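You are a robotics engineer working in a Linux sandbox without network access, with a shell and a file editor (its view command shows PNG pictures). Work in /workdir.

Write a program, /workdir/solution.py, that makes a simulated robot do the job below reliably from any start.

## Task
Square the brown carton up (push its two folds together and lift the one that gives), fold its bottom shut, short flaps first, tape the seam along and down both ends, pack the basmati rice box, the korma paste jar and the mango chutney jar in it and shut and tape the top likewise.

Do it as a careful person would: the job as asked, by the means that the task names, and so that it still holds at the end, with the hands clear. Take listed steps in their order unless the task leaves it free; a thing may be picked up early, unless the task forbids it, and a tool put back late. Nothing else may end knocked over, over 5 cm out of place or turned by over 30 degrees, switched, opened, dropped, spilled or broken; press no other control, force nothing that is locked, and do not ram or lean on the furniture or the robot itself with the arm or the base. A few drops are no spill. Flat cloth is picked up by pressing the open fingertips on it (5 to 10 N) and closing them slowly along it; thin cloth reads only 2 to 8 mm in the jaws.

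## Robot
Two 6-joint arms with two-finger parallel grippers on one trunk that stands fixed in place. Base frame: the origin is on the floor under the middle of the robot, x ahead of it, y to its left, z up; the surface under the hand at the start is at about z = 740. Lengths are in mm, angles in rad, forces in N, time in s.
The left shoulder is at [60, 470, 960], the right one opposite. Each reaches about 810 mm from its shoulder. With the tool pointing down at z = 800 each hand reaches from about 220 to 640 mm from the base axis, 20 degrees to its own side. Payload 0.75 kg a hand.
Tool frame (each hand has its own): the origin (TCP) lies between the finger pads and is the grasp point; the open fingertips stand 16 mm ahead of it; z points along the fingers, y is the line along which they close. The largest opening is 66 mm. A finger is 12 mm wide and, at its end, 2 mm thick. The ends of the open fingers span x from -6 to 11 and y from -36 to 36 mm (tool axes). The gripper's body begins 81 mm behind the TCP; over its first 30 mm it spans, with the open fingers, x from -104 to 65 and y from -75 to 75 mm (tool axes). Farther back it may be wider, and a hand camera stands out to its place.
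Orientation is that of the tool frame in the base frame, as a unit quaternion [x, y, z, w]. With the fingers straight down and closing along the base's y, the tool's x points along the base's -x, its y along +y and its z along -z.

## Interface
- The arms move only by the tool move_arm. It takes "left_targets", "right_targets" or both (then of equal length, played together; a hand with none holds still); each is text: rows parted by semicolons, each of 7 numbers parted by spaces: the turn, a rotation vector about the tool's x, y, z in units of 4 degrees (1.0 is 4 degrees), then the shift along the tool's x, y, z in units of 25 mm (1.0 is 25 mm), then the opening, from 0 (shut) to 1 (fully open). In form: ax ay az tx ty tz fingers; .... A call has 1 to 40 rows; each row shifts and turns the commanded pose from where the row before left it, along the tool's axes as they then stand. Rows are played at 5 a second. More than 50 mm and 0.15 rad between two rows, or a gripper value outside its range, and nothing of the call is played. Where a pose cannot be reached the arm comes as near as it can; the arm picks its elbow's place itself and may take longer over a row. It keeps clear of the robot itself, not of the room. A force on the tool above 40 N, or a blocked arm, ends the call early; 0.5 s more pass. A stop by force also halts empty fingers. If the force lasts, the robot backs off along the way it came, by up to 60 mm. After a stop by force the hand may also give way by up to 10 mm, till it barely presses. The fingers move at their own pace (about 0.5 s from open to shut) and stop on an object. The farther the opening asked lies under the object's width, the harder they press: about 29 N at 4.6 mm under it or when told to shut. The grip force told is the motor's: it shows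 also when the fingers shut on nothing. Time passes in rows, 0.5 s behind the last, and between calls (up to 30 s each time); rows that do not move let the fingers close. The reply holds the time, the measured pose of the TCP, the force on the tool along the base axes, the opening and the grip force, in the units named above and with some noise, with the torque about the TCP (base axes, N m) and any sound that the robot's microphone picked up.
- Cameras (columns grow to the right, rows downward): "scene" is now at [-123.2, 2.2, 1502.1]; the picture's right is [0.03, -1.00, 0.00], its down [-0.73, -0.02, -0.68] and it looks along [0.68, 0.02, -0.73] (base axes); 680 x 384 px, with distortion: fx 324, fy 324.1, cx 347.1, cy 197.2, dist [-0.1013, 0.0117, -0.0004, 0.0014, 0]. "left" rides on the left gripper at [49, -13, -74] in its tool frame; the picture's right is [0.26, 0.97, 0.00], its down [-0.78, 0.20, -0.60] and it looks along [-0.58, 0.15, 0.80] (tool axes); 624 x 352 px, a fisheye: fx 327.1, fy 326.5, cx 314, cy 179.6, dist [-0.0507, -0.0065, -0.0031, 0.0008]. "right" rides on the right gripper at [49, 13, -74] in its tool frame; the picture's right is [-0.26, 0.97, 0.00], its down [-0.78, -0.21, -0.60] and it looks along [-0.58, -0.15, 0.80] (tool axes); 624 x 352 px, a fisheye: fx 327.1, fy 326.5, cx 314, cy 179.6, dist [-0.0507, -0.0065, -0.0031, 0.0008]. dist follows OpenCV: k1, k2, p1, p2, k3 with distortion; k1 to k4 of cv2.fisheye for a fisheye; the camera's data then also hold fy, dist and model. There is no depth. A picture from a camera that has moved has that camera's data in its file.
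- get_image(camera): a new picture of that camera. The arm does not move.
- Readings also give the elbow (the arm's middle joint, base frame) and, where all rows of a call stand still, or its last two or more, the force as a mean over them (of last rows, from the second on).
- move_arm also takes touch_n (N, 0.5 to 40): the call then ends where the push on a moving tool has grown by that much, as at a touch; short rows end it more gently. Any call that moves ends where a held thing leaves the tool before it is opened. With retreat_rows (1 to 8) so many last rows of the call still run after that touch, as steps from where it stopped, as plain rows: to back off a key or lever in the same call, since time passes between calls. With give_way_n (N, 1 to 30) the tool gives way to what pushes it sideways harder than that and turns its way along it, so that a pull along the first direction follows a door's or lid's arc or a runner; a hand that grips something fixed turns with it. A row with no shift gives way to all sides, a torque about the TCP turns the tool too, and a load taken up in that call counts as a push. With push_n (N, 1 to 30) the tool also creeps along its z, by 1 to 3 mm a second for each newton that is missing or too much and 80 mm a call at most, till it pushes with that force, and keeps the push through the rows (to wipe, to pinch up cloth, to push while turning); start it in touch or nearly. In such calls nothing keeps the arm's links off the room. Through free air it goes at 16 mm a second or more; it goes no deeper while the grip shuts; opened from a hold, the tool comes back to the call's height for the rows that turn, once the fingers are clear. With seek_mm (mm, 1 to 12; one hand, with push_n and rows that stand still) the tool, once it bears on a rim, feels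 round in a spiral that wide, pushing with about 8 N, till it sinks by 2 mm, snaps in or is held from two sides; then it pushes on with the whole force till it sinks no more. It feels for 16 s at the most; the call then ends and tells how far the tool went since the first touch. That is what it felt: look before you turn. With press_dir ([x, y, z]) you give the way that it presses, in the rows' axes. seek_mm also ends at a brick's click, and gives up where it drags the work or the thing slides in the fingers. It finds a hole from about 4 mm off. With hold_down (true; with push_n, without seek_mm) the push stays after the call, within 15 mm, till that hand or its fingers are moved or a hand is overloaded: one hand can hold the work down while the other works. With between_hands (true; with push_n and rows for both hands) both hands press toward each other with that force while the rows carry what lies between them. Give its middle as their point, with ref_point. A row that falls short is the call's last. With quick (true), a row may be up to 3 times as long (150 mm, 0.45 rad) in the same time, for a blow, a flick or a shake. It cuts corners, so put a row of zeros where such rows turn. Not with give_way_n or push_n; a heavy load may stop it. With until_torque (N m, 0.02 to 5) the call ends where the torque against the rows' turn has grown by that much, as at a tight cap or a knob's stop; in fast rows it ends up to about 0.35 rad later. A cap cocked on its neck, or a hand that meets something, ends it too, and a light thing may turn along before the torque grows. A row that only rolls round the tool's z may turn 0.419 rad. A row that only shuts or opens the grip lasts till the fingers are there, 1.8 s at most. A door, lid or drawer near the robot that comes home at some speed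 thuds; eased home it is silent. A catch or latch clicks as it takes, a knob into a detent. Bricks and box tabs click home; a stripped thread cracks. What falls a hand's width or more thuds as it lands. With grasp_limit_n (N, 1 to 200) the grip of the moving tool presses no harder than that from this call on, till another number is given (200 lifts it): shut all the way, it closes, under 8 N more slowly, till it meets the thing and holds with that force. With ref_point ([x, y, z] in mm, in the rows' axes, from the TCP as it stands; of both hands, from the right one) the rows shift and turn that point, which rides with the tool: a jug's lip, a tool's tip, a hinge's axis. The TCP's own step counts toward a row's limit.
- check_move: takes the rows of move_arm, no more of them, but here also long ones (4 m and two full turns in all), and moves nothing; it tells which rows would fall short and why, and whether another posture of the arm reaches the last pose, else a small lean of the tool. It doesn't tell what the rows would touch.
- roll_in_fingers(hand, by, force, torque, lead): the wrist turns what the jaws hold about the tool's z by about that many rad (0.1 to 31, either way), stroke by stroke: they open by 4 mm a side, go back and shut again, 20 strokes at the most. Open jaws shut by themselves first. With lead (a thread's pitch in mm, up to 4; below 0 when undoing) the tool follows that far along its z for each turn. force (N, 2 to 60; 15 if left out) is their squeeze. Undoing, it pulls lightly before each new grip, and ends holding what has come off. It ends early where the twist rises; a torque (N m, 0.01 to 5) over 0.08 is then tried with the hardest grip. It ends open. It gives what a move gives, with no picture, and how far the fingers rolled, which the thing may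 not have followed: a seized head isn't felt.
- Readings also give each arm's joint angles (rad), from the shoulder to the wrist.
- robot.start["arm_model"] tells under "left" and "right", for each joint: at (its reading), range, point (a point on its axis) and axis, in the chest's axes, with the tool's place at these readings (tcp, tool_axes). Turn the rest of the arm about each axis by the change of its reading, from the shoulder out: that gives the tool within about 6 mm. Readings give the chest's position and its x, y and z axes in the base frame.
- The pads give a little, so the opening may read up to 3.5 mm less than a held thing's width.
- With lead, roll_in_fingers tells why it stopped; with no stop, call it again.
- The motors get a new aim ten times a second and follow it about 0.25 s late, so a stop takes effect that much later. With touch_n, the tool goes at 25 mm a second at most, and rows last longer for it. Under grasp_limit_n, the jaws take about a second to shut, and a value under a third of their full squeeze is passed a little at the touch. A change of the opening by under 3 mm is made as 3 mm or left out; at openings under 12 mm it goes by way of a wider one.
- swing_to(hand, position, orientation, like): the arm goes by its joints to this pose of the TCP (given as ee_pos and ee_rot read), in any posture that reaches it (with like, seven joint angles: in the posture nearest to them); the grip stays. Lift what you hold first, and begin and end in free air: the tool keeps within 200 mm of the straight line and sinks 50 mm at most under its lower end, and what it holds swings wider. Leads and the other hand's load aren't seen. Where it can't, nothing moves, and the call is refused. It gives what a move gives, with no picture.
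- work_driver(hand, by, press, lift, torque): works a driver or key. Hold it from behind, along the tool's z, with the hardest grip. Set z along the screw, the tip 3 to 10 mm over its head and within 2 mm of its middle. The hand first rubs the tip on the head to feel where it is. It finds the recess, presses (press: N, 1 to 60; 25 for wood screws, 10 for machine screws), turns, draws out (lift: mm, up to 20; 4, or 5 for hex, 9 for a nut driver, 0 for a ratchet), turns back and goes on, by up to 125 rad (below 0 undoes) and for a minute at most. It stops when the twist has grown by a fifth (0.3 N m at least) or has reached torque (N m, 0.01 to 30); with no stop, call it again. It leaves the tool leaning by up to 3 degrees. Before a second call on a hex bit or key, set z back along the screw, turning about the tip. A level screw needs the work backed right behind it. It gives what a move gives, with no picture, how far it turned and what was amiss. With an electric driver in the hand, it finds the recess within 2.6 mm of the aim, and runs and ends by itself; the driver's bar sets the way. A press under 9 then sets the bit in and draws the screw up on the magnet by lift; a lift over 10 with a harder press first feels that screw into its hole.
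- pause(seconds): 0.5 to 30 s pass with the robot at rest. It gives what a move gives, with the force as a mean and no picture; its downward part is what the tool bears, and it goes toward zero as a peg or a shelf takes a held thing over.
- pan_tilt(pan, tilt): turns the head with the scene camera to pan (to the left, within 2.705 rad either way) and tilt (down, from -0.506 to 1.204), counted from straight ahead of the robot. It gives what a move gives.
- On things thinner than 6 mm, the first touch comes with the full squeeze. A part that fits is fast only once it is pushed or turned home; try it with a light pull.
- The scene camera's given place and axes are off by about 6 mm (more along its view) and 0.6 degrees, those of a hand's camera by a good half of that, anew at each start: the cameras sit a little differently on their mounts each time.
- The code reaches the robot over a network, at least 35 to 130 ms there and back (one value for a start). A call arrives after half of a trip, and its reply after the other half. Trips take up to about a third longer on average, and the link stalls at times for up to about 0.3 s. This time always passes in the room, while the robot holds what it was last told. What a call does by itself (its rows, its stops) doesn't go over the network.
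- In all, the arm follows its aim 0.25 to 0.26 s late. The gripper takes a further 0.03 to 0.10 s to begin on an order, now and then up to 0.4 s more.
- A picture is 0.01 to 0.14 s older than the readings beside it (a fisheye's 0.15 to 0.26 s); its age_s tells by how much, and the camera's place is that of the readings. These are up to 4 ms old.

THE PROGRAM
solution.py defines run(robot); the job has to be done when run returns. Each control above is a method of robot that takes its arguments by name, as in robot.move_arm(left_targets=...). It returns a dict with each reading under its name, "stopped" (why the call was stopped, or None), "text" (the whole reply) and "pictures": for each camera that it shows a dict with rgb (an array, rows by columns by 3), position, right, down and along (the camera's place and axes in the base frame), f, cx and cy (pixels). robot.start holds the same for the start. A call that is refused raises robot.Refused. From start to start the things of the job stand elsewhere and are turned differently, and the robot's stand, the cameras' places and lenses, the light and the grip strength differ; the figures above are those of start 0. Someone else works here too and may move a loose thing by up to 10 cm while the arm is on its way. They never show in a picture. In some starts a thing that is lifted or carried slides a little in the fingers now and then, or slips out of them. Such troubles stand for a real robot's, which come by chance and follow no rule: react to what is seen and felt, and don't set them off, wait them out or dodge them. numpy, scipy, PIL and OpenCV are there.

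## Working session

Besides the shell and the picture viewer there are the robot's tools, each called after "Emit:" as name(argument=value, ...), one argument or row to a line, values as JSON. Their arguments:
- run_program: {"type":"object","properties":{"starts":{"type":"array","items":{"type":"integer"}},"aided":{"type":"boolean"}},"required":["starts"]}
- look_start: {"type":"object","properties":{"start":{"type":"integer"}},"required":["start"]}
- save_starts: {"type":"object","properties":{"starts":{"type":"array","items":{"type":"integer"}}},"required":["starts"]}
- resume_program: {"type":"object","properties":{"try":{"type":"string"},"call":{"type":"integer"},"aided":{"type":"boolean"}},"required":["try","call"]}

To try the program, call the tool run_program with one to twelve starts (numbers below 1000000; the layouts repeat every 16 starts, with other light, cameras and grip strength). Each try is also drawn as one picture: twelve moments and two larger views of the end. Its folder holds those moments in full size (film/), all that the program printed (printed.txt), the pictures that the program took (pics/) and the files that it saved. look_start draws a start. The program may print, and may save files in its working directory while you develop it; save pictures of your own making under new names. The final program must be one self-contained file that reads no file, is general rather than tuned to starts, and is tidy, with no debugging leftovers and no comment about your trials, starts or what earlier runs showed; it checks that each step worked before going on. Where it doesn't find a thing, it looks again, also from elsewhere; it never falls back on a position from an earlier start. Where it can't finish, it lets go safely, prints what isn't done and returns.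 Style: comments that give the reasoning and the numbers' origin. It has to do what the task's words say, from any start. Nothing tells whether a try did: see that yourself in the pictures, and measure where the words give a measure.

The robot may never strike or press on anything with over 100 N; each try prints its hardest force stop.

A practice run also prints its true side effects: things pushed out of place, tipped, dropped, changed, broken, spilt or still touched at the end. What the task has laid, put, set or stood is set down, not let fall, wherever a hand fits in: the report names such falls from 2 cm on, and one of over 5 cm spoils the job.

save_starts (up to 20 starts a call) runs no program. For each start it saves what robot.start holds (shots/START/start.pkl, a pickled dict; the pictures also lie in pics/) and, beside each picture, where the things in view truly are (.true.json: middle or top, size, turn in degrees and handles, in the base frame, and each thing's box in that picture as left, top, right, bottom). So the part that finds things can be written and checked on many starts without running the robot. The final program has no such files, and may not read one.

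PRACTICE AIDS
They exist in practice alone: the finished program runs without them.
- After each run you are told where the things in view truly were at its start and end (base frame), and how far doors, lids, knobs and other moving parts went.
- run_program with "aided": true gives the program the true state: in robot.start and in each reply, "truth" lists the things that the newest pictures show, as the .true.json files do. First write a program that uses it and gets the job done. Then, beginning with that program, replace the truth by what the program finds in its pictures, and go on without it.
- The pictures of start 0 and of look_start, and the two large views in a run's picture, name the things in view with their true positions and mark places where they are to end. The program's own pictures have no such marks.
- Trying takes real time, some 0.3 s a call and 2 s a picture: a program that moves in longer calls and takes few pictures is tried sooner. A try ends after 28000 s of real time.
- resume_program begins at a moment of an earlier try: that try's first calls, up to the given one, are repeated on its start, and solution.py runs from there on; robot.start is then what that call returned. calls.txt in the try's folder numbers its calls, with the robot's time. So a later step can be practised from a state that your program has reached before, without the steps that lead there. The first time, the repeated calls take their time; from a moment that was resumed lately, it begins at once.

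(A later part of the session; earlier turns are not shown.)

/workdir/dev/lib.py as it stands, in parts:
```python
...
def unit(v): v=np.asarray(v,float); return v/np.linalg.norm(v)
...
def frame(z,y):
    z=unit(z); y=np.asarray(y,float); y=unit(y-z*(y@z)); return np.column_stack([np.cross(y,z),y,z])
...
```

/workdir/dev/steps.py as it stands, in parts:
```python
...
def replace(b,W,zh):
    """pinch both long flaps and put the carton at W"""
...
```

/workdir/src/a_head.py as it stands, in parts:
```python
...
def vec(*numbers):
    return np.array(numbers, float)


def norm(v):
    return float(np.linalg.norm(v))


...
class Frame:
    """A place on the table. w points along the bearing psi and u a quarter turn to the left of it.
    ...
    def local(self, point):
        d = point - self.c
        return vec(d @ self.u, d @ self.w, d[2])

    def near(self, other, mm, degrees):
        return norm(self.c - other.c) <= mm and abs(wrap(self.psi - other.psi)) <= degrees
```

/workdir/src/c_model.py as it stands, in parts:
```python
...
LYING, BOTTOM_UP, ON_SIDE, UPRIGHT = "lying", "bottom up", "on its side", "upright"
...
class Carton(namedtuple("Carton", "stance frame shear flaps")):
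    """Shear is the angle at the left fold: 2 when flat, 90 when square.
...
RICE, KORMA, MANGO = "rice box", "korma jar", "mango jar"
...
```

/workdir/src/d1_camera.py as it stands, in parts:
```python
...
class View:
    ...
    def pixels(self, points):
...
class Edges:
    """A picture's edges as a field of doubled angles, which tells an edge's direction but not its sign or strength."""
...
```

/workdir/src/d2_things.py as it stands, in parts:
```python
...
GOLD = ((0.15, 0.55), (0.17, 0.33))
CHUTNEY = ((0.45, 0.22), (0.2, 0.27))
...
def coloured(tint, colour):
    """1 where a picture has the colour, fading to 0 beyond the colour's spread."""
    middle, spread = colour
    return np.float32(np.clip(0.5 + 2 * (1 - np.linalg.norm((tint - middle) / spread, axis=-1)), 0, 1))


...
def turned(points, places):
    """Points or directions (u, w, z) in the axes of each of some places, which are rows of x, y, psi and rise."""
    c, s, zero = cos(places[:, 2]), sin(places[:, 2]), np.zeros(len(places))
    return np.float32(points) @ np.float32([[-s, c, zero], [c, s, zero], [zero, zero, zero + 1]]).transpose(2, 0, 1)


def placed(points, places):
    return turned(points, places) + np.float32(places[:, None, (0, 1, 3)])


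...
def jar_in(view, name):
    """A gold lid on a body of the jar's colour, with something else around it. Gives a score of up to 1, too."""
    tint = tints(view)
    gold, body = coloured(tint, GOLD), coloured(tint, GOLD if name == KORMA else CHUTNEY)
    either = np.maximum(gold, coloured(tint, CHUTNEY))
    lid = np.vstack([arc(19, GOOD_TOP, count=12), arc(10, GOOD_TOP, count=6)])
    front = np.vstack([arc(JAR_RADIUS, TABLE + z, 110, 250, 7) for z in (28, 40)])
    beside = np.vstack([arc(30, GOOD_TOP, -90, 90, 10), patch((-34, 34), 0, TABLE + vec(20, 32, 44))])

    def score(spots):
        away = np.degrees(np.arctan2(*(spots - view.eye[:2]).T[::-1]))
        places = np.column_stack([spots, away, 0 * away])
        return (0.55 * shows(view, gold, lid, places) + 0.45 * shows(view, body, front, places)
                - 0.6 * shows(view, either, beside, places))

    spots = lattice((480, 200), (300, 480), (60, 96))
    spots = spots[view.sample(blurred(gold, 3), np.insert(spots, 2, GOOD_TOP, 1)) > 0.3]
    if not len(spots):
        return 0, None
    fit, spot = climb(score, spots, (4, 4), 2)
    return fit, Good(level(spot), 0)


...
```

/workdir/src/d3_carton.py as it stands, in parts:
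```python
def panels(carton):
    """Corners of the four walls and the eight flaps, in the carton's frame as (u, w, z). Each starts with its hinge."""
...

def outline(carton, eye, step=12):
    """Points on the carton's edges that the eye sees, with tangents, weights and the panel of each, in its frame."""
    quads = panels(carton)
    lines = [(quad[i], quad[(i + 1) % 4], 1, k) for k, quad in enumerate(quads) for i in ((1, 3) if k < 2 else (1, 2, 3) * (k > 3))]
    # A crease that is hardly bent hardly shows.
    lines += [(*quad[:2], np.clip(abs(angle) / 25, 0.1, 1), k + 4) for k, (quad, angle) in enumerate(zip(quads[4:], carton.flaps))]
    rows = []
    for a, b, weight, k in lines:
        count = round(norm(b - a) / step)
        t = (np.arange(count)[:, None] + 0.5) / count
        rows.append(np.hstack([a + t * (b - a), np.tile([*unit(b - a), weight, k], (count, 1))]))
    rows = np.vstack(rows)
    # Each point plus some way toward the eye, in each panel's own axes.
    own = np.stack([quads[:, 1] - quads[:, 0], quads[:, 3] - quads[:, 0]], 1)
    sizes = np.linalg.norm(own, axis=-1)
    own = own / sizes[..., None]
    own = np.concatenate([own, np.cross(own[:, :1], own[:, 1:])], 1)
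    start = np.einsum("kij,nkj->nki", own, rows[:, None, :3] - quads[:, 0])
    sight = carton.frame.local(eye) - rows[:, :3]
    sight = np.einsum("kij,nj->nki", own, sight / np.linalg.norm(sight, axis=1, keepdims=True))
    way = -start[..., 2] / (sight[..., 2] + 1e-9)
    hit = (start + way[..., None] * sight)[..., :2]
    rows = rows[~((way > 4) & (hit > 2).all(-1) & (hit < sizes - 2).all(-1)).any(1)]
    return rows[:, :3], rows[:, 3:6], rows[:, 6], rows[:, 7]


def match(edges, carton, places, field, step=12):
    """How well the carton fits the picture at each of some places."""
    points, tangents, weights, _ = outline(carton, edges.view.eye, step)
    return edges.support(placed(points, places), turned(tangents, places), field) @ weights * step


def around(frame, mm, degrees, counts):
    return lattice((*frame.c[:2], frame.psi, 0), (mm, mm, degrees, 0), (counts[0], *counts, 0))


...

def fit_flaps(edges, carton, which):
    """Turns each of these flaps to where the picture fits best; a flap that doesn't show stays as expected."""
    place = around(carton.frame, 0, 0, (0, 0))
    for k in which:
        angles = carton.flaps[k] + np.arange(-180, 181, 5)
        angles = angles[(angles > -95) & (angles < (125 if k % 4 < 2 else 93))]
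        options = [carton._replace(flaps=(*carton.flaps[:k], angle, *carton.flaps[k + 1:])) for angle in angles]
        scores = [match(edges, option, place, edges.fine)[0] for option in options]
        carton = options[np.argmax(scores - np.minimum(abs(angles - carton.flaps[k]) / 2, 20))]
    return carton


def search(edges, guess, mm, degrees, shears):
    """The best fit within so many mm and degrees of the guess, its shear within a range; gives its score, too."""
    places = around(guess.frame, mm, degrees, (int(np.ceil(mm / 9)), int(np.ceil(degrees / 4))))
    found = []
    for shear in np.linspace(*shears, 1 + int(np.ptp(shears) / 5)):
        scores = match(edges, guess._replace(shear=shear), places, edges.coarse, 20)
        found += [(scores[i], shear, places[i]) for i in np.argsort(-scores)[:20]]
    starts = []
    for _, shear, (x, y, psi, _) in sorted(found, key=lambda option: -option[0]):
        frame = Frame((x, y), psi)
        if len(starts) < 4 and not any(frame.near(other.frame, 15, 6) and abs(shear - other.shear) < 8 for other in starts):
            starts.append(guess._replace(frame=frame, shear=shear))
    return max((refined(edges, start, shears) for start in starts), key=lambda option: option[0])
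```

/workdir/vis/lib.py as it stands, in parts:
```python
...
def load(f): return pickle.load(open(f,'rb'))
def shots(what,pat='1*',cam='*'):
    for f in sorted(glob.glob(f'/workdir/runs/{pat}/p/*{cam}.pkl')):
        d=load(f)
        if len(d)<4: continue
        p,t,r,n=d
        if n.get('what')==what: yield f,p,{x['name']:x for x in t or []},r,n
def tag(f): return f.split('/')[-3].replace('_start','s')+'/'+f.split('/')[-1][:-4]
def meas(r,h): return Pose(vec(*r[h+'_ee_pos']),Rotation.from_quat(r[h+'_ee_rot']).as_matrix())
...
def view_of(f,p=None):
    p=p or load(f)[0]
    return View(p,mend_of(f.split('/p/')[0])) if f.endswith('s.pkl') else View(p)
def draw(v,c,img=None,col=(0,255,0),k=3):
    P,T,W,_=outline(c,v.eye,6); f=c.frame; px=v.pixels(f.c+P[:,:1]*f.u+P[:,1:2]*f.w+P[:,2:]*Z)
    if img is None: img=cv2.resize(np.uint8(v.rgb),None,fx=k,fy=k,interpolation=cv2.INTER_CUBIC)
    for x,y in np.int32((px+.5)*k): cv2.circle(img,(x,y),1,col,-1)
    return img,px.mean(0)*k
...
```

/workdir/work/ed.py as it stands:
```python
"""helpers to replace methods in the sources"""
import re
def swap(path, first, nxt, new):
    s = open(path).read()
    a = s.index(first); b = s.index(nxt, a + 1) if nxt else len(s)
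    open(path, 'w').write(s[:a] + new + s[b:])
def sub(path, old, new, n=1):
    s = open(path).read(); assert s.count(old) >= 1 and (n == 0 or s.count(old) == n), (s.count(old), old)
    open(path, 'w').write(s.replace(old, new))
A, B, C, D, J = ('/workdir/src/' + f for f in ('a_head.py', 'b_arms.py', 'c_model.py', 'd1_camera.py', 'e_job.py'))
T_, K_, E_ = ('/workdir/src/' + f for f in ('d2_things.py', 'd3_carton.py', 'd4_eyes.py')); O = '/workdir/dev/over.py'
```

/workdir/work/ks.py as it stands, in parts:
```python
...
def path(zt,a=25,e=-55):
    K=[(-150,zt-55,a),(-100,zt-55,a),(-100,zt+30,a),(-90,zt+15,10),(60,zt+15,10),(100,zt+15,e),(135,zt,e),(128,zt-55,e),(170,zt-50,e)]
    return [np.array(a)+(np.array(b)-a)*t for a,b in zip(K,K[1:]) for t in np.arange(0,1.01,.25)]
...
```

View /workdir/work/a.png

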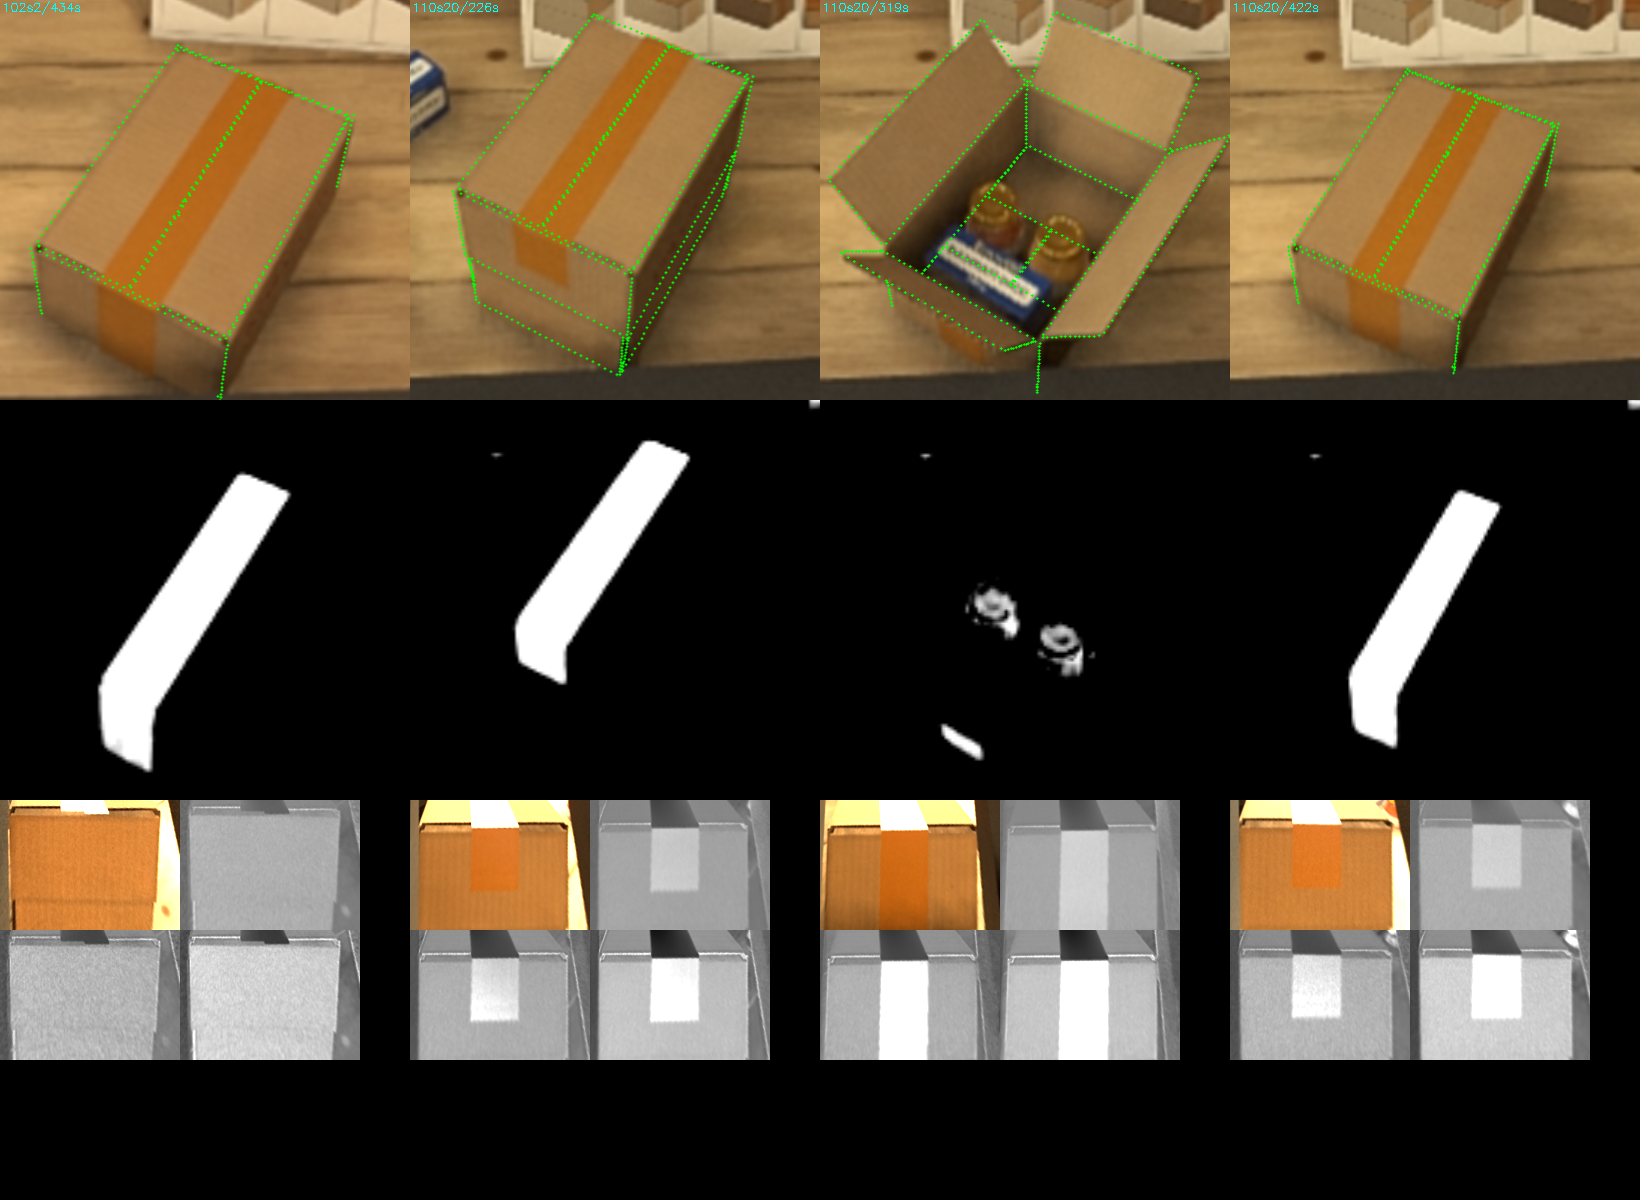

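```bash
cd /workdir && ./sl 16 1 1 110 | tail -12; grep -l 'left the tool' runs/{09,1}*/log.txt | tr '\n' ' '; grep -h -i 'slid\|slip\|drop\|fell\|moved' runs/110_start{16,17,28}/*.txt | grep -v '^==' | cut -c1-260 | head -12; ls runs/110_start16
```

```text
 [28] l [480 184 881] e[-4 4 -24] F[2 -1 -5] w58.4 | (405,-145) -9 
 [29] l [303 469 1057] e[-181 289 152] F[8 0 3] w58.4 | 
 star [445.0, 295.0, 777.0]
 [31] l [472 39 977] e[-8 1 -10] F[-10 11 -3] w66.1 | (405,-145) -9 lw=2
 [32] l [476 40 837] e[-4 2 -8] F[-12 14 0] w66.1 | (405,-145) -9 lw=2
 mango jar [480.0, 38.0, 773.0] 110.0 0 was [480. 38.]
 [34] l [477 38 802] e[-3 0 -3] F[0 0 3] w66.1 | (405,-145) -9 lw=2
 [35] l [478 38 793] e[-5 0 -7] F[-1 2 3] w66.1 | (405,-145) -9 lw=2
 [36] l [480 40 793] e[-2 2 -7] F[-11 12 3] w48.3 | (405,-145) -9 lw=2
 >>[37] stopped in row 6 (left hand): the held thing left the tool; the commanded pose is now the measured one
 [37] l [477 42 856] e[-6 4 -49] F[-6 6 -1] | (405,-145) -9 lw=2
<run_path>.Slip: stopped in row 6 (left hand): the held thing left the tool; the commanded pose is now the measured one
runs/108_start11/log.txt runs/108_start8/log.txt runs/109_start10/log.txt runs/109_start12/log.txt runs/109_start13/log.txt runs/110_start16/log.txt runs/110_start17/log.txt runs/110_start20/log.txt runs/110_start26/log.txt runs/110_start28/log.txt runs/110_start31/log.txt     raise Slip(why) if "left the tool" in why else Setback(why)
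<run_path>.Slip: stopped in row 6 (left hand): the held thing left the tool; the commanded pose is now the measured one
    raise Slip(why) if "left the tool" in why else Setback(why)
<run_path>.Setback: an arm fell short of its way
    raise Slip(why) if "left the tool" in why else Setback(why)
calls.txt
film
film.png
log.txt
p
pics
printed.txt
solution.py
state
```

```bash
cd /workdir && python3 - <<'E'
exec(open('/workdir/vis/lib.py').read())
f=sorted(glob.glob('runs/110_start16/p/*s.pkl'))[-1]; print(f,[x for x in load(f)[1] if 'jar' in x['name']])
E
for d in 110_start28 110_start20 110_start17; do grep -B2 -A1 'left the tool' runs/$d/log.txt | head -4 | cut -c1-150; done; ./sl 28 13 13 110 | cut -c1-110 | sed -n '1,24p'
```

```text
runs/110_start16/p/038s.pkl [{'name': 'korma paste jar', 'centre': [481.0, 179.0, 773.0], 'size': [54.0, 54.0, 66.0], 'yaw': -141.0, 'tilt': 0, 'foot_top_z': [740.0, 806.0]}, {'name': 'mango chutney jar', 'centre': [470.0, 36.0, 773.0], 'size': [54.0, 54.0, 66.0], 'yaw': 116.0, 'tilt': 0, 'foot_top_z': [740.0, 806.0]}]
  [84] r [ 322 -202  846] e[ -3  -4 -11] F[ 1  1 -8] w32.8 | (432,-83) -3 t2 lw=35
  [85] r [ 332 -202  872] e[ -2  -4 -11] F[ 2  3 -7] w18.0 | (438,-84) -2 t8 bbf=-3 ftf=2 lw=36
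    >>[86] stopped in row 3 (right hand): the held thing left the tool; the commanded pose is now the measured one
  [86] r [ 340 -201  890] e[ -5  -2 -17] F[0 2 0] w10.3 | (440,-83) -3 t13 bbf=-3 ftf=2 lw=35
  [95] r [ 310 -194  847] e[ -3  -6 -11] F[ 1  0 -8] w33.1 | (413,-69) 1 t1 lw=36
  [96] r [ 320 -191  876] e[-2 -3 -9] F[ 2  6 -4] w18.1 | (418,-68) 1 t8 bbf=-3 ftf=2 lw=37
    >>[97] stopped in row 3 (right hand): the held thing left the tool; the commanded pose is now the measured one
  [97] r [ 328 -192  893] e[ -5  -3 -17] F[1 2 0] w9.2 | (421,-68) 1 t13 bbf=-3 ftf=2 lw=36
    
  File "solution.py", line 266, in play
    raise Slip(why) if "left the tool" in why else Setback(why)
<run_path>.Setback: an arm fell short of its way
== 13 pack @243 t=481 real 978
 [244] upright [337.7 -59. ] psi 56.2 sh 90 flaps [90 90 90 90 -38 -33 -41 -41] tilt 0 z 792 
 [246] l [296 250 982] e[-3 5 -5] F[-5 5 -3] w66.0 | (338,-59) 56 ftf=-41 ltf=-38
 [247] l [298 244 844] e[0 -1 -1] F[0 -2 4] w66.0 | (338,-59) 56 ftf=-41 ltf=-38
 rice box [299.0, 245.0, 773.0] 89.0 0 was [299. 245.]
 [249] l [298 244 796] e[-1 -1 -2] F[1 -2 4] w66.0 | (338,-59) 56 t1
 [250] l [298 244 796] e[-1 -1 -2] F[-4 3 5] w45.1 | (338,-59) 56 t1
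 [251] l [296 249 982] e[-2 4 -13] F[2 -2 -9] w44.8 | (338,-59) 56 ftf=-41 ltf=-38
 [252] l [288 -21 984] e[0 5 -11] F[-8 16 -7] w44.8 | (338,-59) 56 btf=-41 ftf=-41 ltf=-38 rtf=-33
 [253] l [288 -23 872] e[0 2 -6] F[0 -2 2] w44.8 | (338,-59) 56 btf=-41 ftf=-41 ltf=-38 rtf=-33
 [254] l [288 -23 827] e[0 3 -6] F[1 -3 2] w44.8 | (338,-59) 56 btf=-41 ftf=-41 ltf=-38 rtf=-33
 [255] l [290 -23 818] e[2 2 0] F[-6 14 9] w44.8 | (337,-61) 56 btf=-41 ftf=-41 ltf=-38 rtf=-33
 [256] l [290 -24 818] e[2 2 4] F[-1 5 13] w44.8 | (337,-61) 56 btf=-41 ftf=-41 ltf=-38 rtf=-33
 [257] l [291 -24 817] e[3 1 7] F[-2 7 16] w44.9 | (337,-61) 56 btf=-41 ftf=-41 ltf=-38 rtf=-33
 [258] l [291 -25 816] e[3 1 11] F[0 1 22] w45.0 | (337,-61) 56 btf=-41 ftf=-41 ltf=-38 rtf=-33
 [259] l [292 -26 816] e[4 0 15] F[-1 4 24] w45.1 | (338,-62) 57 btf=-41 ftf=-41 ltf=-38 rtf=-33
 [260] l [290 -23 798] e[2 2 -3] F[0 2 4] w56.0 | (335,-61) 56 t1 btf=-41 ftf=-41 ltf=-40 rtf=-33
 [261] l [289 -23 970] e[1 3 -25] F[1 -2 -6] w56.2 | (332,-59) 56 btf=-41 ftf=-41 ltf=-38 rtf=-33
 [262] l [302 469 1056] e[14 495 61] F[8 0 2] w56.2 | 
 no carton in truth {'gold star', 'mango chutney jar', 'lid', 'red tape gun', 'white candle', 'red candle', 'k
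 [267] l [502 162 978] e[-3 2 -9] F[-14 10 -4] w66.0 | ftf=-41
 [268] l [502 160 843] e[-3 0 -2] F[2 -2 3] w66.0 | ftf=-41
 korma jar [505.0, 160.0, 773.0] 32.0 0 was [505. 160.]
 [270] l [502 160 795] e[-2 0 -4] F[1 -2 3] w66.0 | ftf=-41
```

```bash
cd /workdir && W=135 ./sl 20 15 15 110 | sed 's/ [a-z]\{3\}=[-0-9]*//g' | grep -v 'roller\|upright'
```

```text
== 15 tape @341 t=688 real 1396
 [342] l [176 149 945] e[0 2 0] F[0 -1 5] | r [359 -206 939] e[-3 -4 -6] F[-7 -3 1] | (334,-38) 56
 [343] l [211 43 835] e[-2 0 -1] F[-1 -2 5] | r [443 -131 833] e[-1 -2 -3] F[2 1 4] | (334,-38) 56
 [344] l [228 27 826] e[-17 7 -10] F[-11 17 6] | r [428 -128 820] e[16 -22 -16] F[17 2 -4] | (335,-42) 57
 [345] l [236 12 826] e[-18 4 -10] F[-9 16 4] | r [446 -130 828] e[15 -22 -8] F[-5 -9 1] | (346,-52) 60
 [346] l [219 33 823] e[0 3 -13] F[2 -10 -7] | r [462 -132 829] e[-5 -2 -7] F[-11 -6 3] | (347,-51) 60
 [347] l [182 133 938] e[0 0 -7] F[2 -9 -2] | r [381 -201 933] e[-1 -1 -12] F[10 4 -1] | (347,-51) 60
 [348] l [299 470 1052] e[117 337 107] F[1 -1 -6] | 
 [349] r [302 -469 1056] e[-80 -268 111] F[7 0 2] | 
 no carton in truth {'wooden bead', 'gold star', 'white candle', 'red candle', 'red tape gun', 'brown carton', 'candle holder'}
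 [353] l [229 92 945] e[0 2 -2] F[1 -2 4] w65.5 | (347,-51) 60
 [354] l [271 -6 927] e[-3 4 -9] F[-4 9 0] w65.5 | (347,-51) 60
 [355] l [274 -13 866] e[0 -3 12] F[-3 4 19] w64.6 | (347,-51) 60
 [356] l [272 -16 865] e[-2 -7 11] F[-2 2 14] w44.5 | (347,-51) 60
 [359] r [363 -543 964] e[0 1 -4] F[6 -4 1] w58.9 | (347,-51) 60
 [360] r [363 -544 827] e[0 0 -1] F[1 0 4] w58.9 | (347,-51) 60
 handle (array([-8.9, -33.9, 0. ]), 5.7)
 [362] r [370 -533 810] e[-4 0 -3] F[-5 3 4] w58.9 | (347,-51) 60
 [363] r [370 -532 766] e[-4 1 -2] F[-3 1 6] w58.9 | (347,-51) 60
 [364] r [370 -532 765] e[-4 1 -3] F[-4 3 1] w21.9 | (347,-51) 60
 [365] r [368 -532 953] e[-6 1 -15] F[2 0 -10] w21.8 | (347,-51) 60
 [366] r [564 -224 1018] e[-2 -2 -16] F[-14 -2 -6] w21.8 | (347,-51) 60
 [367] r [586 -192 980] e[-3 -3 -18] F[-15 -5 -4] w21.8 | (347,-51) 60
 [369] r [587 -191 974] e[-1 -4 -13] F[1 0 0] w21.8 | (347,-51) 60
 [371] r [584 -189 967] e[-1 -4 -17] F[4 1 -1] w21.8 | (347,-51) 60
 [373] r [571 -182 929] e[-2 -3 -15] F[3 1 -1] w21.8 | (347,-51) 60
 [375] r [534 -173 918] e[14 -25 -26] F[20 0 -7] w22.0 | (347,-51) 60
 >>[376] heard: rip, snap, rip
 [376] r [533 -168 942] e[11 -24 -32] F[8 -2 -12] w22.1 | (347,-51) 60
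 [377] r [536 -165 970] e[13 -23 -34] F[9 -2 -11] w22.1 | (347,-51) 60
 [378] r [521 -142 1001] e[-3 0 -31] F[2 2 -10] w21.9 | (347,-51) 60
 [379] r [491 -123 1028] e[1 0 -28] F[12 6 -5] w21.9 | (347,-51) 60
 [380] r [492 -123 1018] e[2 0 -27] F[12 5 2] w21.9 | (347,-51) 60
 [381] r [500 -137 1018] e[-4 4 7] F[4 6 2] w21.8 | (347,-51) 60
 [382] r [459 -120 1015] e[7 -5 5] F[10 4 7] w21.9 | (347,-51) 60
 [383] r [397 -89 1015] e[0 0 8] F[8 3 5] w21.9 | (347,-51) 60
 [384] l [272 -4 876] e[-3 5 -23] F[-1 0 -8] w43.6 | (347,-51) 60
 [385] l [336 29 885] e[-4 3 -8] F[-9 8 1] w65.6 | (347,-51) 60
 [386] l [341 24 867] e[1 -2 15] F[-4 10 24] w65.2 | (347,-51) 60
 [389] r [359 -67 1013] e[-1 1 6] F[7 4 6] w22.1 | (347,-51) 60
 [390] r [312 -43 1008] e[-8 2 3] F[0 1 0] w22.2 | (348,-51) 60
 [391] r [311 -45 1013] e[-1 -2 -12] F[1 3 -10] w22.1 | (348,-51) 60
 [392] r [212 11 1041] e[4 -5 0] F[-1 -11 -5] w22.1 | (348,-51) 60
 [393] r [137 55 1001] e[4 -5 0] F[3 -11 -4] w22.1 | (348,-51) 60
 [395] r [127 89 986] e[5 -4 0] F[3 -13 -3] w22.1 | (348,-51) 60
 [397] r [123 89 986] e[4 -2 2] F[0 -3 -2] w22.1 | (348,-51) 60
 [398] r [131 76 971] e[2 -9 -13] F[-8 18 -7] w22.1 | (348,-52) 60
 [399] r [133 74 962] e[-5 2 5] F[-7 12 -6] w22.1 | (348,-52) 60
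 [400] r [134 72 952] e[-6 1 5] F[-8 10 -3] w22.1 | (348,-52) 60
 [401] r [136 70 945] e[-5 2 8] F[-7 3 1] w22.3 | (348,-52) 60
 >>[402] heard: snap, rip
 [402] r [141 68 930] e[-2 2 0] F[-6 3 0] w23.0 | (348,-52) 60
 [403] r [139 75 926] e[17 -3 -4] F[1 -11 -2] w23.0 | (348,-53) 61
 [404] r [139 76 936] e[17 -2 -19] F[-3 12 -9] w22.9 | (348,-53) 61
 [405] r [139 78 962] e[17 -1 -18] F[-2 16 -7] w22.5 | (348,-53) 61
 [406] r [147 77 986] e[26 -2 -19] F[0 14 -8] w21.9 | (348,-53) 61
 [407] r [163 74 1009] e[41 -5 -21] F[4 10 -9] w21.8 | (348,-53) 61
 [408] r [164 72 1000] e[43 -7 -30] F[1 0 -1] w21.8 | 
 >>[409] heard: snap
 [409] r [270 -173 1097] e[1 1 -12] F[5 8 -1] w21.8 | (349,-53) 61
 [410] l [280 119 935] e[-1 0 -12] F[9 -6 -2] w65.6 | (348,-50) 61
 [411] l [302 469 1056] e[21 350 109] F[7 0 1] w65.6 | 
 [412] r [367 -531 959] e[-3 1 -6] F[1 -1 1] w21.8 | (348,-50) 61 t1 
 [413] r [366 -531 791] e[-5 1 -4] F[-2 0 3] w21.8 | (348,-50) 61 t1 
 [414] r [365 -530 776] e[-5 2 -2] F[-5 2 4] w21.8 | (348,-50) 61 t1 
 [415] r [366 -530 772] e[-5 2 -2] F[-4 1 5] w21.8 | (348,-50) 61 t1 
 [416] r [365 -530 767] e[-5 2 -3] F[-4 1 5] w21.8 | (348,-50) 61 t1 
 [417] r [366 -530 765] e[-4 2 -1] F[-5 2 9] w21.8 | (348,-50) 61 t1 
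 [418] r [369 -530 765] e[-2 2 3] F[-8 2 18] w21.8 | (348,-50) 61 t1 
 [419] r [367 -530 761] e[-3 2 -1] F[-3 1 5] w52.8 | (348,-50) 61 t1 
 [420] r [366 -531 904] e[-4 2 -8] F[2 1 -7] w52.8 | (348,-50) 61 t1 
 [421] r [299 -470 1052] e[-71 62 140] F[1 0 -4] w52.8 | 
 [423] r [516 -165 897] e[-4 -3 -8] F[-12 -8 0] w65.8 | (348,-50) 61 
 [424] r [516 -165 897] e[-4 -2 -8] F[-12 -9 -1] w65.8 | (348,-50) 61 
 [426] r [302 -469 1056] e[-218 -307 151] F[7 1 2] w65.8 | 
== done @ 426 real 1899
```

```bash
cd /workdir && python3 - <<'E'
exec(open('/workdir/work/ed.py').read())
# carton outline: creases on the walls' outer faces, no seam, flap fit by own edges
swap(K_,"def outline(","    rows = []",'''def outline(carton, eye, step=12):
    """Points on the carton's edges that the eye sees, in its frame, with tangents, weights and the flap of each."""
    quads = panels(carton)
    lines = [(wall[i], wall[(i + 1) % 4], 1, -1) for wall in quads[:2] for i in (1, 3)]
    for k, (flap, angle) in enumerate(zip(quads[4:], carton.flaps)):
        # A crease that is hardly bent hardly shows, and tape hides the edges of a shut long flap.
        lines.append((*quads[k % 4].reshape(2, 2, 3)[k // 4], np.clip(abs(angle) / 25, 0.1, 1), -1))
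        if k % 4 < 2 or angle < 88:
            lines += [(flap[i], flap[(i + 1) % 4], 1, k) for i in (1, 2, 3)]
''')
swap(K_,"def fit_flaps(","def search(",'''def fit_flaps(edges, carton, ranges):
    """Turns each flap within its range to where its edges show best; a flap that doesn't show stays as expected."""
    place = around(carton.frame, 0, 0, (0, 0))
    for k, (least, most) in ranges.items():
        options = []
        for angle in range(least, most + 1, 4):
            option = carton._replace(flaps=(*carton.flaps[:k], angle, *carton.flaps[k + 1:]))
            points, tangents, _, flap = outline(option, edges.view.eye, 6)
            support = edges.support(placed(points[flap == k], place), turned(tangents[flap == k], place), edges.coarse)
            options.append((6 * support.sum() - min(abs(angle - carton.flaps[k]) / 2, 20), option))
        carton = max(options, key=lambda option: option[0])[1]
    return carton


''')
sub(T_,"""    gold, body = coloured(tint, GOLD), coloured(tint, GOLD if name == KORMA else CHUTNEY)
    either = np.maximum(gold, coloured(tint, CHUTNEY))
""","""    gold, chutney = coloured(tint, GOLD), coloured(tint, CHUTNEY)
    body, either = (gold - chutney if name == KORMA else chutney - gold / 2), np.maximum(gold, chutney)
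""")
E
cat > vis/t7.py <<'E'
exec(open('/workdir/vis/lib.py').read())
np.set_printoptions(precision=2); k=0; S={}
for f,p,T,r,n in shots('carton','*','s'):
    tf=f[:-5]+'.true'
    if not os.path.exists(tf): continue
    st,c,psi,sh,fl,tilt,z=load(tf); g=n['guess']
    if st!=g[0] or tilt>3 or st==LYING or sh<70 or meas(r,'left').p[1]<400 or meas(r,'right').p[1]>-400: continue
    v=view_of(f,p); e=Edges(v); guess=Carton(g[0],Frame(c,psi),90,tuple(g[4]))
    sc,o=search(e,guess,27,8,(90,90)); k+=1; S.setdefault((st,tuple(int(round(x/45)) for x in g[4])),[]).append(sc)
    if not o.frame.near(Frame(c,psi),9,3): print(tag(f),'off',o.frame.c-c)
    if st in (BOTTOM_UP,UPRIGHT) and g[4][2 if st==BOTTOM_UP else 6]<88:
        R={2:(-12,68),3:(-12,68),0:(-20,108),1:(-20,108)} if st==BOTTOM_UP else {6:(-52,68),7:(-52,68),4:(-52,108),5:(-52,108)}
        o2=fit_flaps(e,o,R); w=sorted(R); d=np.array(o2.flaps)[w]-np.array(fl)[w]
        if abs(d).max()>12: print(tag(f),st[:3],'true',np.int32(fl)[w],'fit',np.int32(o2.flaps)[w])
print(k)
for k,a in sorted(S.items()): print(k,len(a),np.int32(np.percentile(a,(0,50))))
# false positive levels of the jars
TN={KORMA: 'korma paste jar', MANGO: 'mango chutney jar'}; R={}
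for f,p,T,r,n in list(shots('goods','1*','s'))[::3]:
    for nm in TN:
        if TN[nm] not in T: continue
        v=view_of(f,p); a=jar_in(v,nm)[0]; q=v.pixels(vec(*T[TN[nm]]['centre'])).astype(int); v.rgb[q[1]-20:q[1]+18,q[0]-15:q[0]+15]=np.median(v.rgb[200:260,200:400],(0,1)); R.setdefault(nm,[]).append((a,jar_in(v,nm)[0]))
for k,a in R.items(): print(k,*np.percentile(a,(0,10,50,90,100),axis=0).T)
E
time python3 vis/t7.py
```

```text
093s2/147s off [ 8.5  -6.25  0.  ]
093s2/148s off [ 8.3 -6.5  0. ]
100s2/276s upr true [-34 -34  37   0] fit [-36 -52  36   0]
100s2/284s upr true [-33 -34  36  -1] fit [ 68 -28  36  -4]
101s2/274s upr true [-35 -34  -5   1] fit [-32 -52  -4   0]
101s2/282s upr true [-35 -34 -38 -41] fit [ 72  92  24 -40]
101s2/283s upr true [-35 -34 -38 -41] fit [ 72  40  24 -40]
101s2/301s upr true [-35 -34 -38 -41] fit [-36  92  24 -40]
101s2/319s upr true [-35 -34 -38 -41] fit [-36  36 -36 -40]
101s2/337s upr true [-35 -34 -38 -41] fit [-36  36 -36 -40]
102s2/337s upr true [-35 -34 -38 -41] fit [-36  36 -36 -40]
105s3/244s upr true [-39 -36 -42 -38] fit [ 68  88  24 -36]
105s3/245s upr true [-39 -36 -42 -38] fit [ 68  40  24 -36]
105s3/263s upr true [-39 -36 -42 -38] fit [108  40  24 -36]
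105s3/282s upr true [-39 -36 -42 -38] fit [108 -40  24 -36]
105s3/298s upr true [-39 -36 -42 -38] fit [108  40  28 -36]
108s12/126s off [18.1 -4.4  0. ]
108s12/126s bot true [-27  67   0  -2] fit [-8 80 -4  4]
110s20/266s upr true [-36 -34 -40 -41] fit [-36 -32  24 -36]
110s20/267s upr true [-36 -34 -40 -41] fit [ 76 -32  24 -40]
110s20/283s upr true [-36 -34 -40 -41] fit [108 -28 -40 -40]
110s20/302s upr true [-36 -34 -40 -41] fit [108 -32 -40 -40]
110s20/319s upr true [-36 -34 -40 -41] fit [108 -32 -40 -40]
110s28/243s upr true [-38 -33 -41 -41] fit [-32  88  24 -40]
110s28/244s upr true [-38 -33 -41 -41] fit [ 76  40  24 -40]
110s31/138s off [ 9.9  -1.25  0.  ]
110s31/138s bot true [64 92 -1 -1] fit [ 80 100   0   0]
72
('bottom up', (0, 0, 0, 0, 0, 0, 0, 0)) 7 [765 780]
('bottom up', (1, 2, 0, 0, 0, 0, 0, 0)) 1 [841 841]
('bottom up', (2, 2, 0, 0, 0, 0, 0, 0)) 16 [651 912]
('bottom up', (2, 2, 1, 1, 0, 0, 0, 0)) 5 [797 815]
('bottom up', (2, 2, 2, 2, 0, 0, 0, 0)) 4 [460 600]
('on its side', (2, 2, 2, 2, 0, 0, 0, 0)) 4 [425 520]
('upright', (2, 2, 2, 2, -1, -1, -1, -1)) 19 [355 697]
('upright', (2, 2, 2, 2, -1, -1, 0, 0)) 5 [623 706]
('upright', (2, 2, 2, 2, 0, 0, 0, 0)) 5 [755 802]
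('upright', (2, 2, 2, 2, 0, 0, 1, 0)) 1 [590 590]
('upright', (2, 2, 2, 2, 2, 2, 1, 1)) 3 [690 716]
('upright', (2, 2, 2, 2, 2, 2, 2, 2)) 2 [436 444]
korma jar [0.64 0.67 0.77 0.87 0.9 ] [0.23 0.3  0.45 0.51 0.53]
mango jar [0.58 0.62 0.72 0.79 0.86] [0.36 0.38 0.44 0.49 0.5 ]
real	0m34.538s
user	0m30.839s
sys	0m1.909s
```

```bash
cd /workdir && python3 - <<'E'
exec(open('/workdir/work/ed.py').read())
swap(K_,"def outline(","def match(",'''def outline(carton, eye, step=12):
    """Points on the carton's edges that the eye sees, in its frame, with their tangents and weights."""
    quads = panels(carton)
    lines = [(wall[i], wall[(i + 1) % 4], 1) for wall in quads[:2] for i in (1, 3)]
    for k, (flap, angle) in enumerate(zip(quads[4:], carton.flaps)):
        # A crease that is hardly bent hardly shows, and tape hides the edges of a shut long flap.
        lines.append((*quads[k % 4].reshape(2, 2, 3)[k // 4], np.clip(abs(angle) / 25, 0.1, 1)))
        if k % 4 < 2 or angle < 88:
            lines += [(flap[i], flap[(i + 1) % 4], 1) for i in (1, 2, 3)]
    rows = []
    for a, b, weight in lines:
        count = round(norm(b - a) / step)
        t = (np.arange(count)[:, None] + 0.5) / count
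        rows.append(np.hstack([a + t * (b - a), np.tile([*unit(b - a), weight], (count, 1))]))
    rows = np.vstack(rows)
    # A point is hidden if its line of sight passes through a panel, which is tested in the panel's own axes.
    own = np.stack([quads[:, 1] - quads[:, 0], quads[:, 3] - quads[:, 0]], 1)
    sizes = np.linalg.norm(own, axis=-1)
    own = own / sizes[..., None]
    own = np.concatenate([own, np.cross(own[:, :1], own[:, 1:])], 1)
    start = np.einsum("kij,nkj->nki", own, rows[:, None, :3] - quads[:, 0])
    sight = carton.frame.local(eye) - rows[:, :3]
    sight = np.einsum("kij,nj->nki", own, sight / np.linalg.norm(sight, axis=1, keepdims=True))
    way = -start[..., 2] / (sight[..., 2] + 1e-9)
    hit = (start + way[..., None] * sight)[..., :2]
    rows = rows[~((way > 4) & (hit > 2).all(-1) & (hit < sizes - 2).all(-1)).any(1)]
    return rows[:, :3], rows[:, 3:6], rows[:, 6]


''')
sub(K_,"points, tangents, weights, _ = outline(","points, tangents, weights = outline(")
swap(K_,"def fit_flaps(","def search(",'''def fit_flaps(edges, carton, ranges):
    """Turns each flap within its range to where the picture fits best; a flap that doesn't show stays as expected."""
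    place = around(carton.frame, 0, 0, (0, 0))
    for k, (least, most) in ranges.items():
        angles = np.arange(least, most + 1, 4)
        options = [carton._replace(flaps=(*carton.flaps[:k], angle, *carton.flaps[k + 1:])) for angle in angles]
        scores = [match(edges, option, place, edges.fine, 8)[0] for option in options]
        carton = options[np.argmax(scores - np.minimum(abs(angles - carton.flaps[k]) / 2, 20))]
    return carton


''')
sub('vis/lib.py',"P,T,W,_=outline","P,T,W=outline")
s=open('vis/t7.py').read()
s=s.replace("else {6:(-52,68),7:(-52,68),4:(-52,108),5:(-52,108)}","else {6:(-52,68),7:(-52,68),4:(-52,108),5:(-52,108)} if g[4][6]>20 else {k:(-48,8) for k in (6,7,4,5)}")
s=s.replace("o2=fit_flaps(e,o,R);","o2=fit_flaps(e,o._replace(flaps=o.flaps if st==BOTTOM_UP or g[4][6]>20 else (90,)*4+(-18,)*4),R);")
s=s[:s.index("print(k)")]
open('vis/t7.py','w').write(s)
E
time python3 vis/t7.py
```

```text
093s2/147s off [ 8.5  -6.25  0.  ]
093s2/148s off [ 8.3 -6.5  0. ]
100s2/276s upr true [-34 -34  37   0] fit [-32 -48 -20   0]
100s2/284s upr true [-33 -34  36  -1] fit [-32 -24 -32  -4]
108s12/126s off [18.1 -4.4  0. ]
108s12/126s bot true [-27  67   0  -2] fit [84 80 -4  4]
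110s28/235s upr true [-38 -33   0   0] fit [-36 -20   0   0]
110s28/244s upr true [-38 -33 -41 -41] fit [-36 -20 -40 -40]
110s31/138s off [ 9.9  -1.25  0.  ]
110s31/138s bot true [64 92 -1 -1] fit [ 80 100   0   0]
real	0m19.329s
user	0m18.528s
sys	0m0.310s
```

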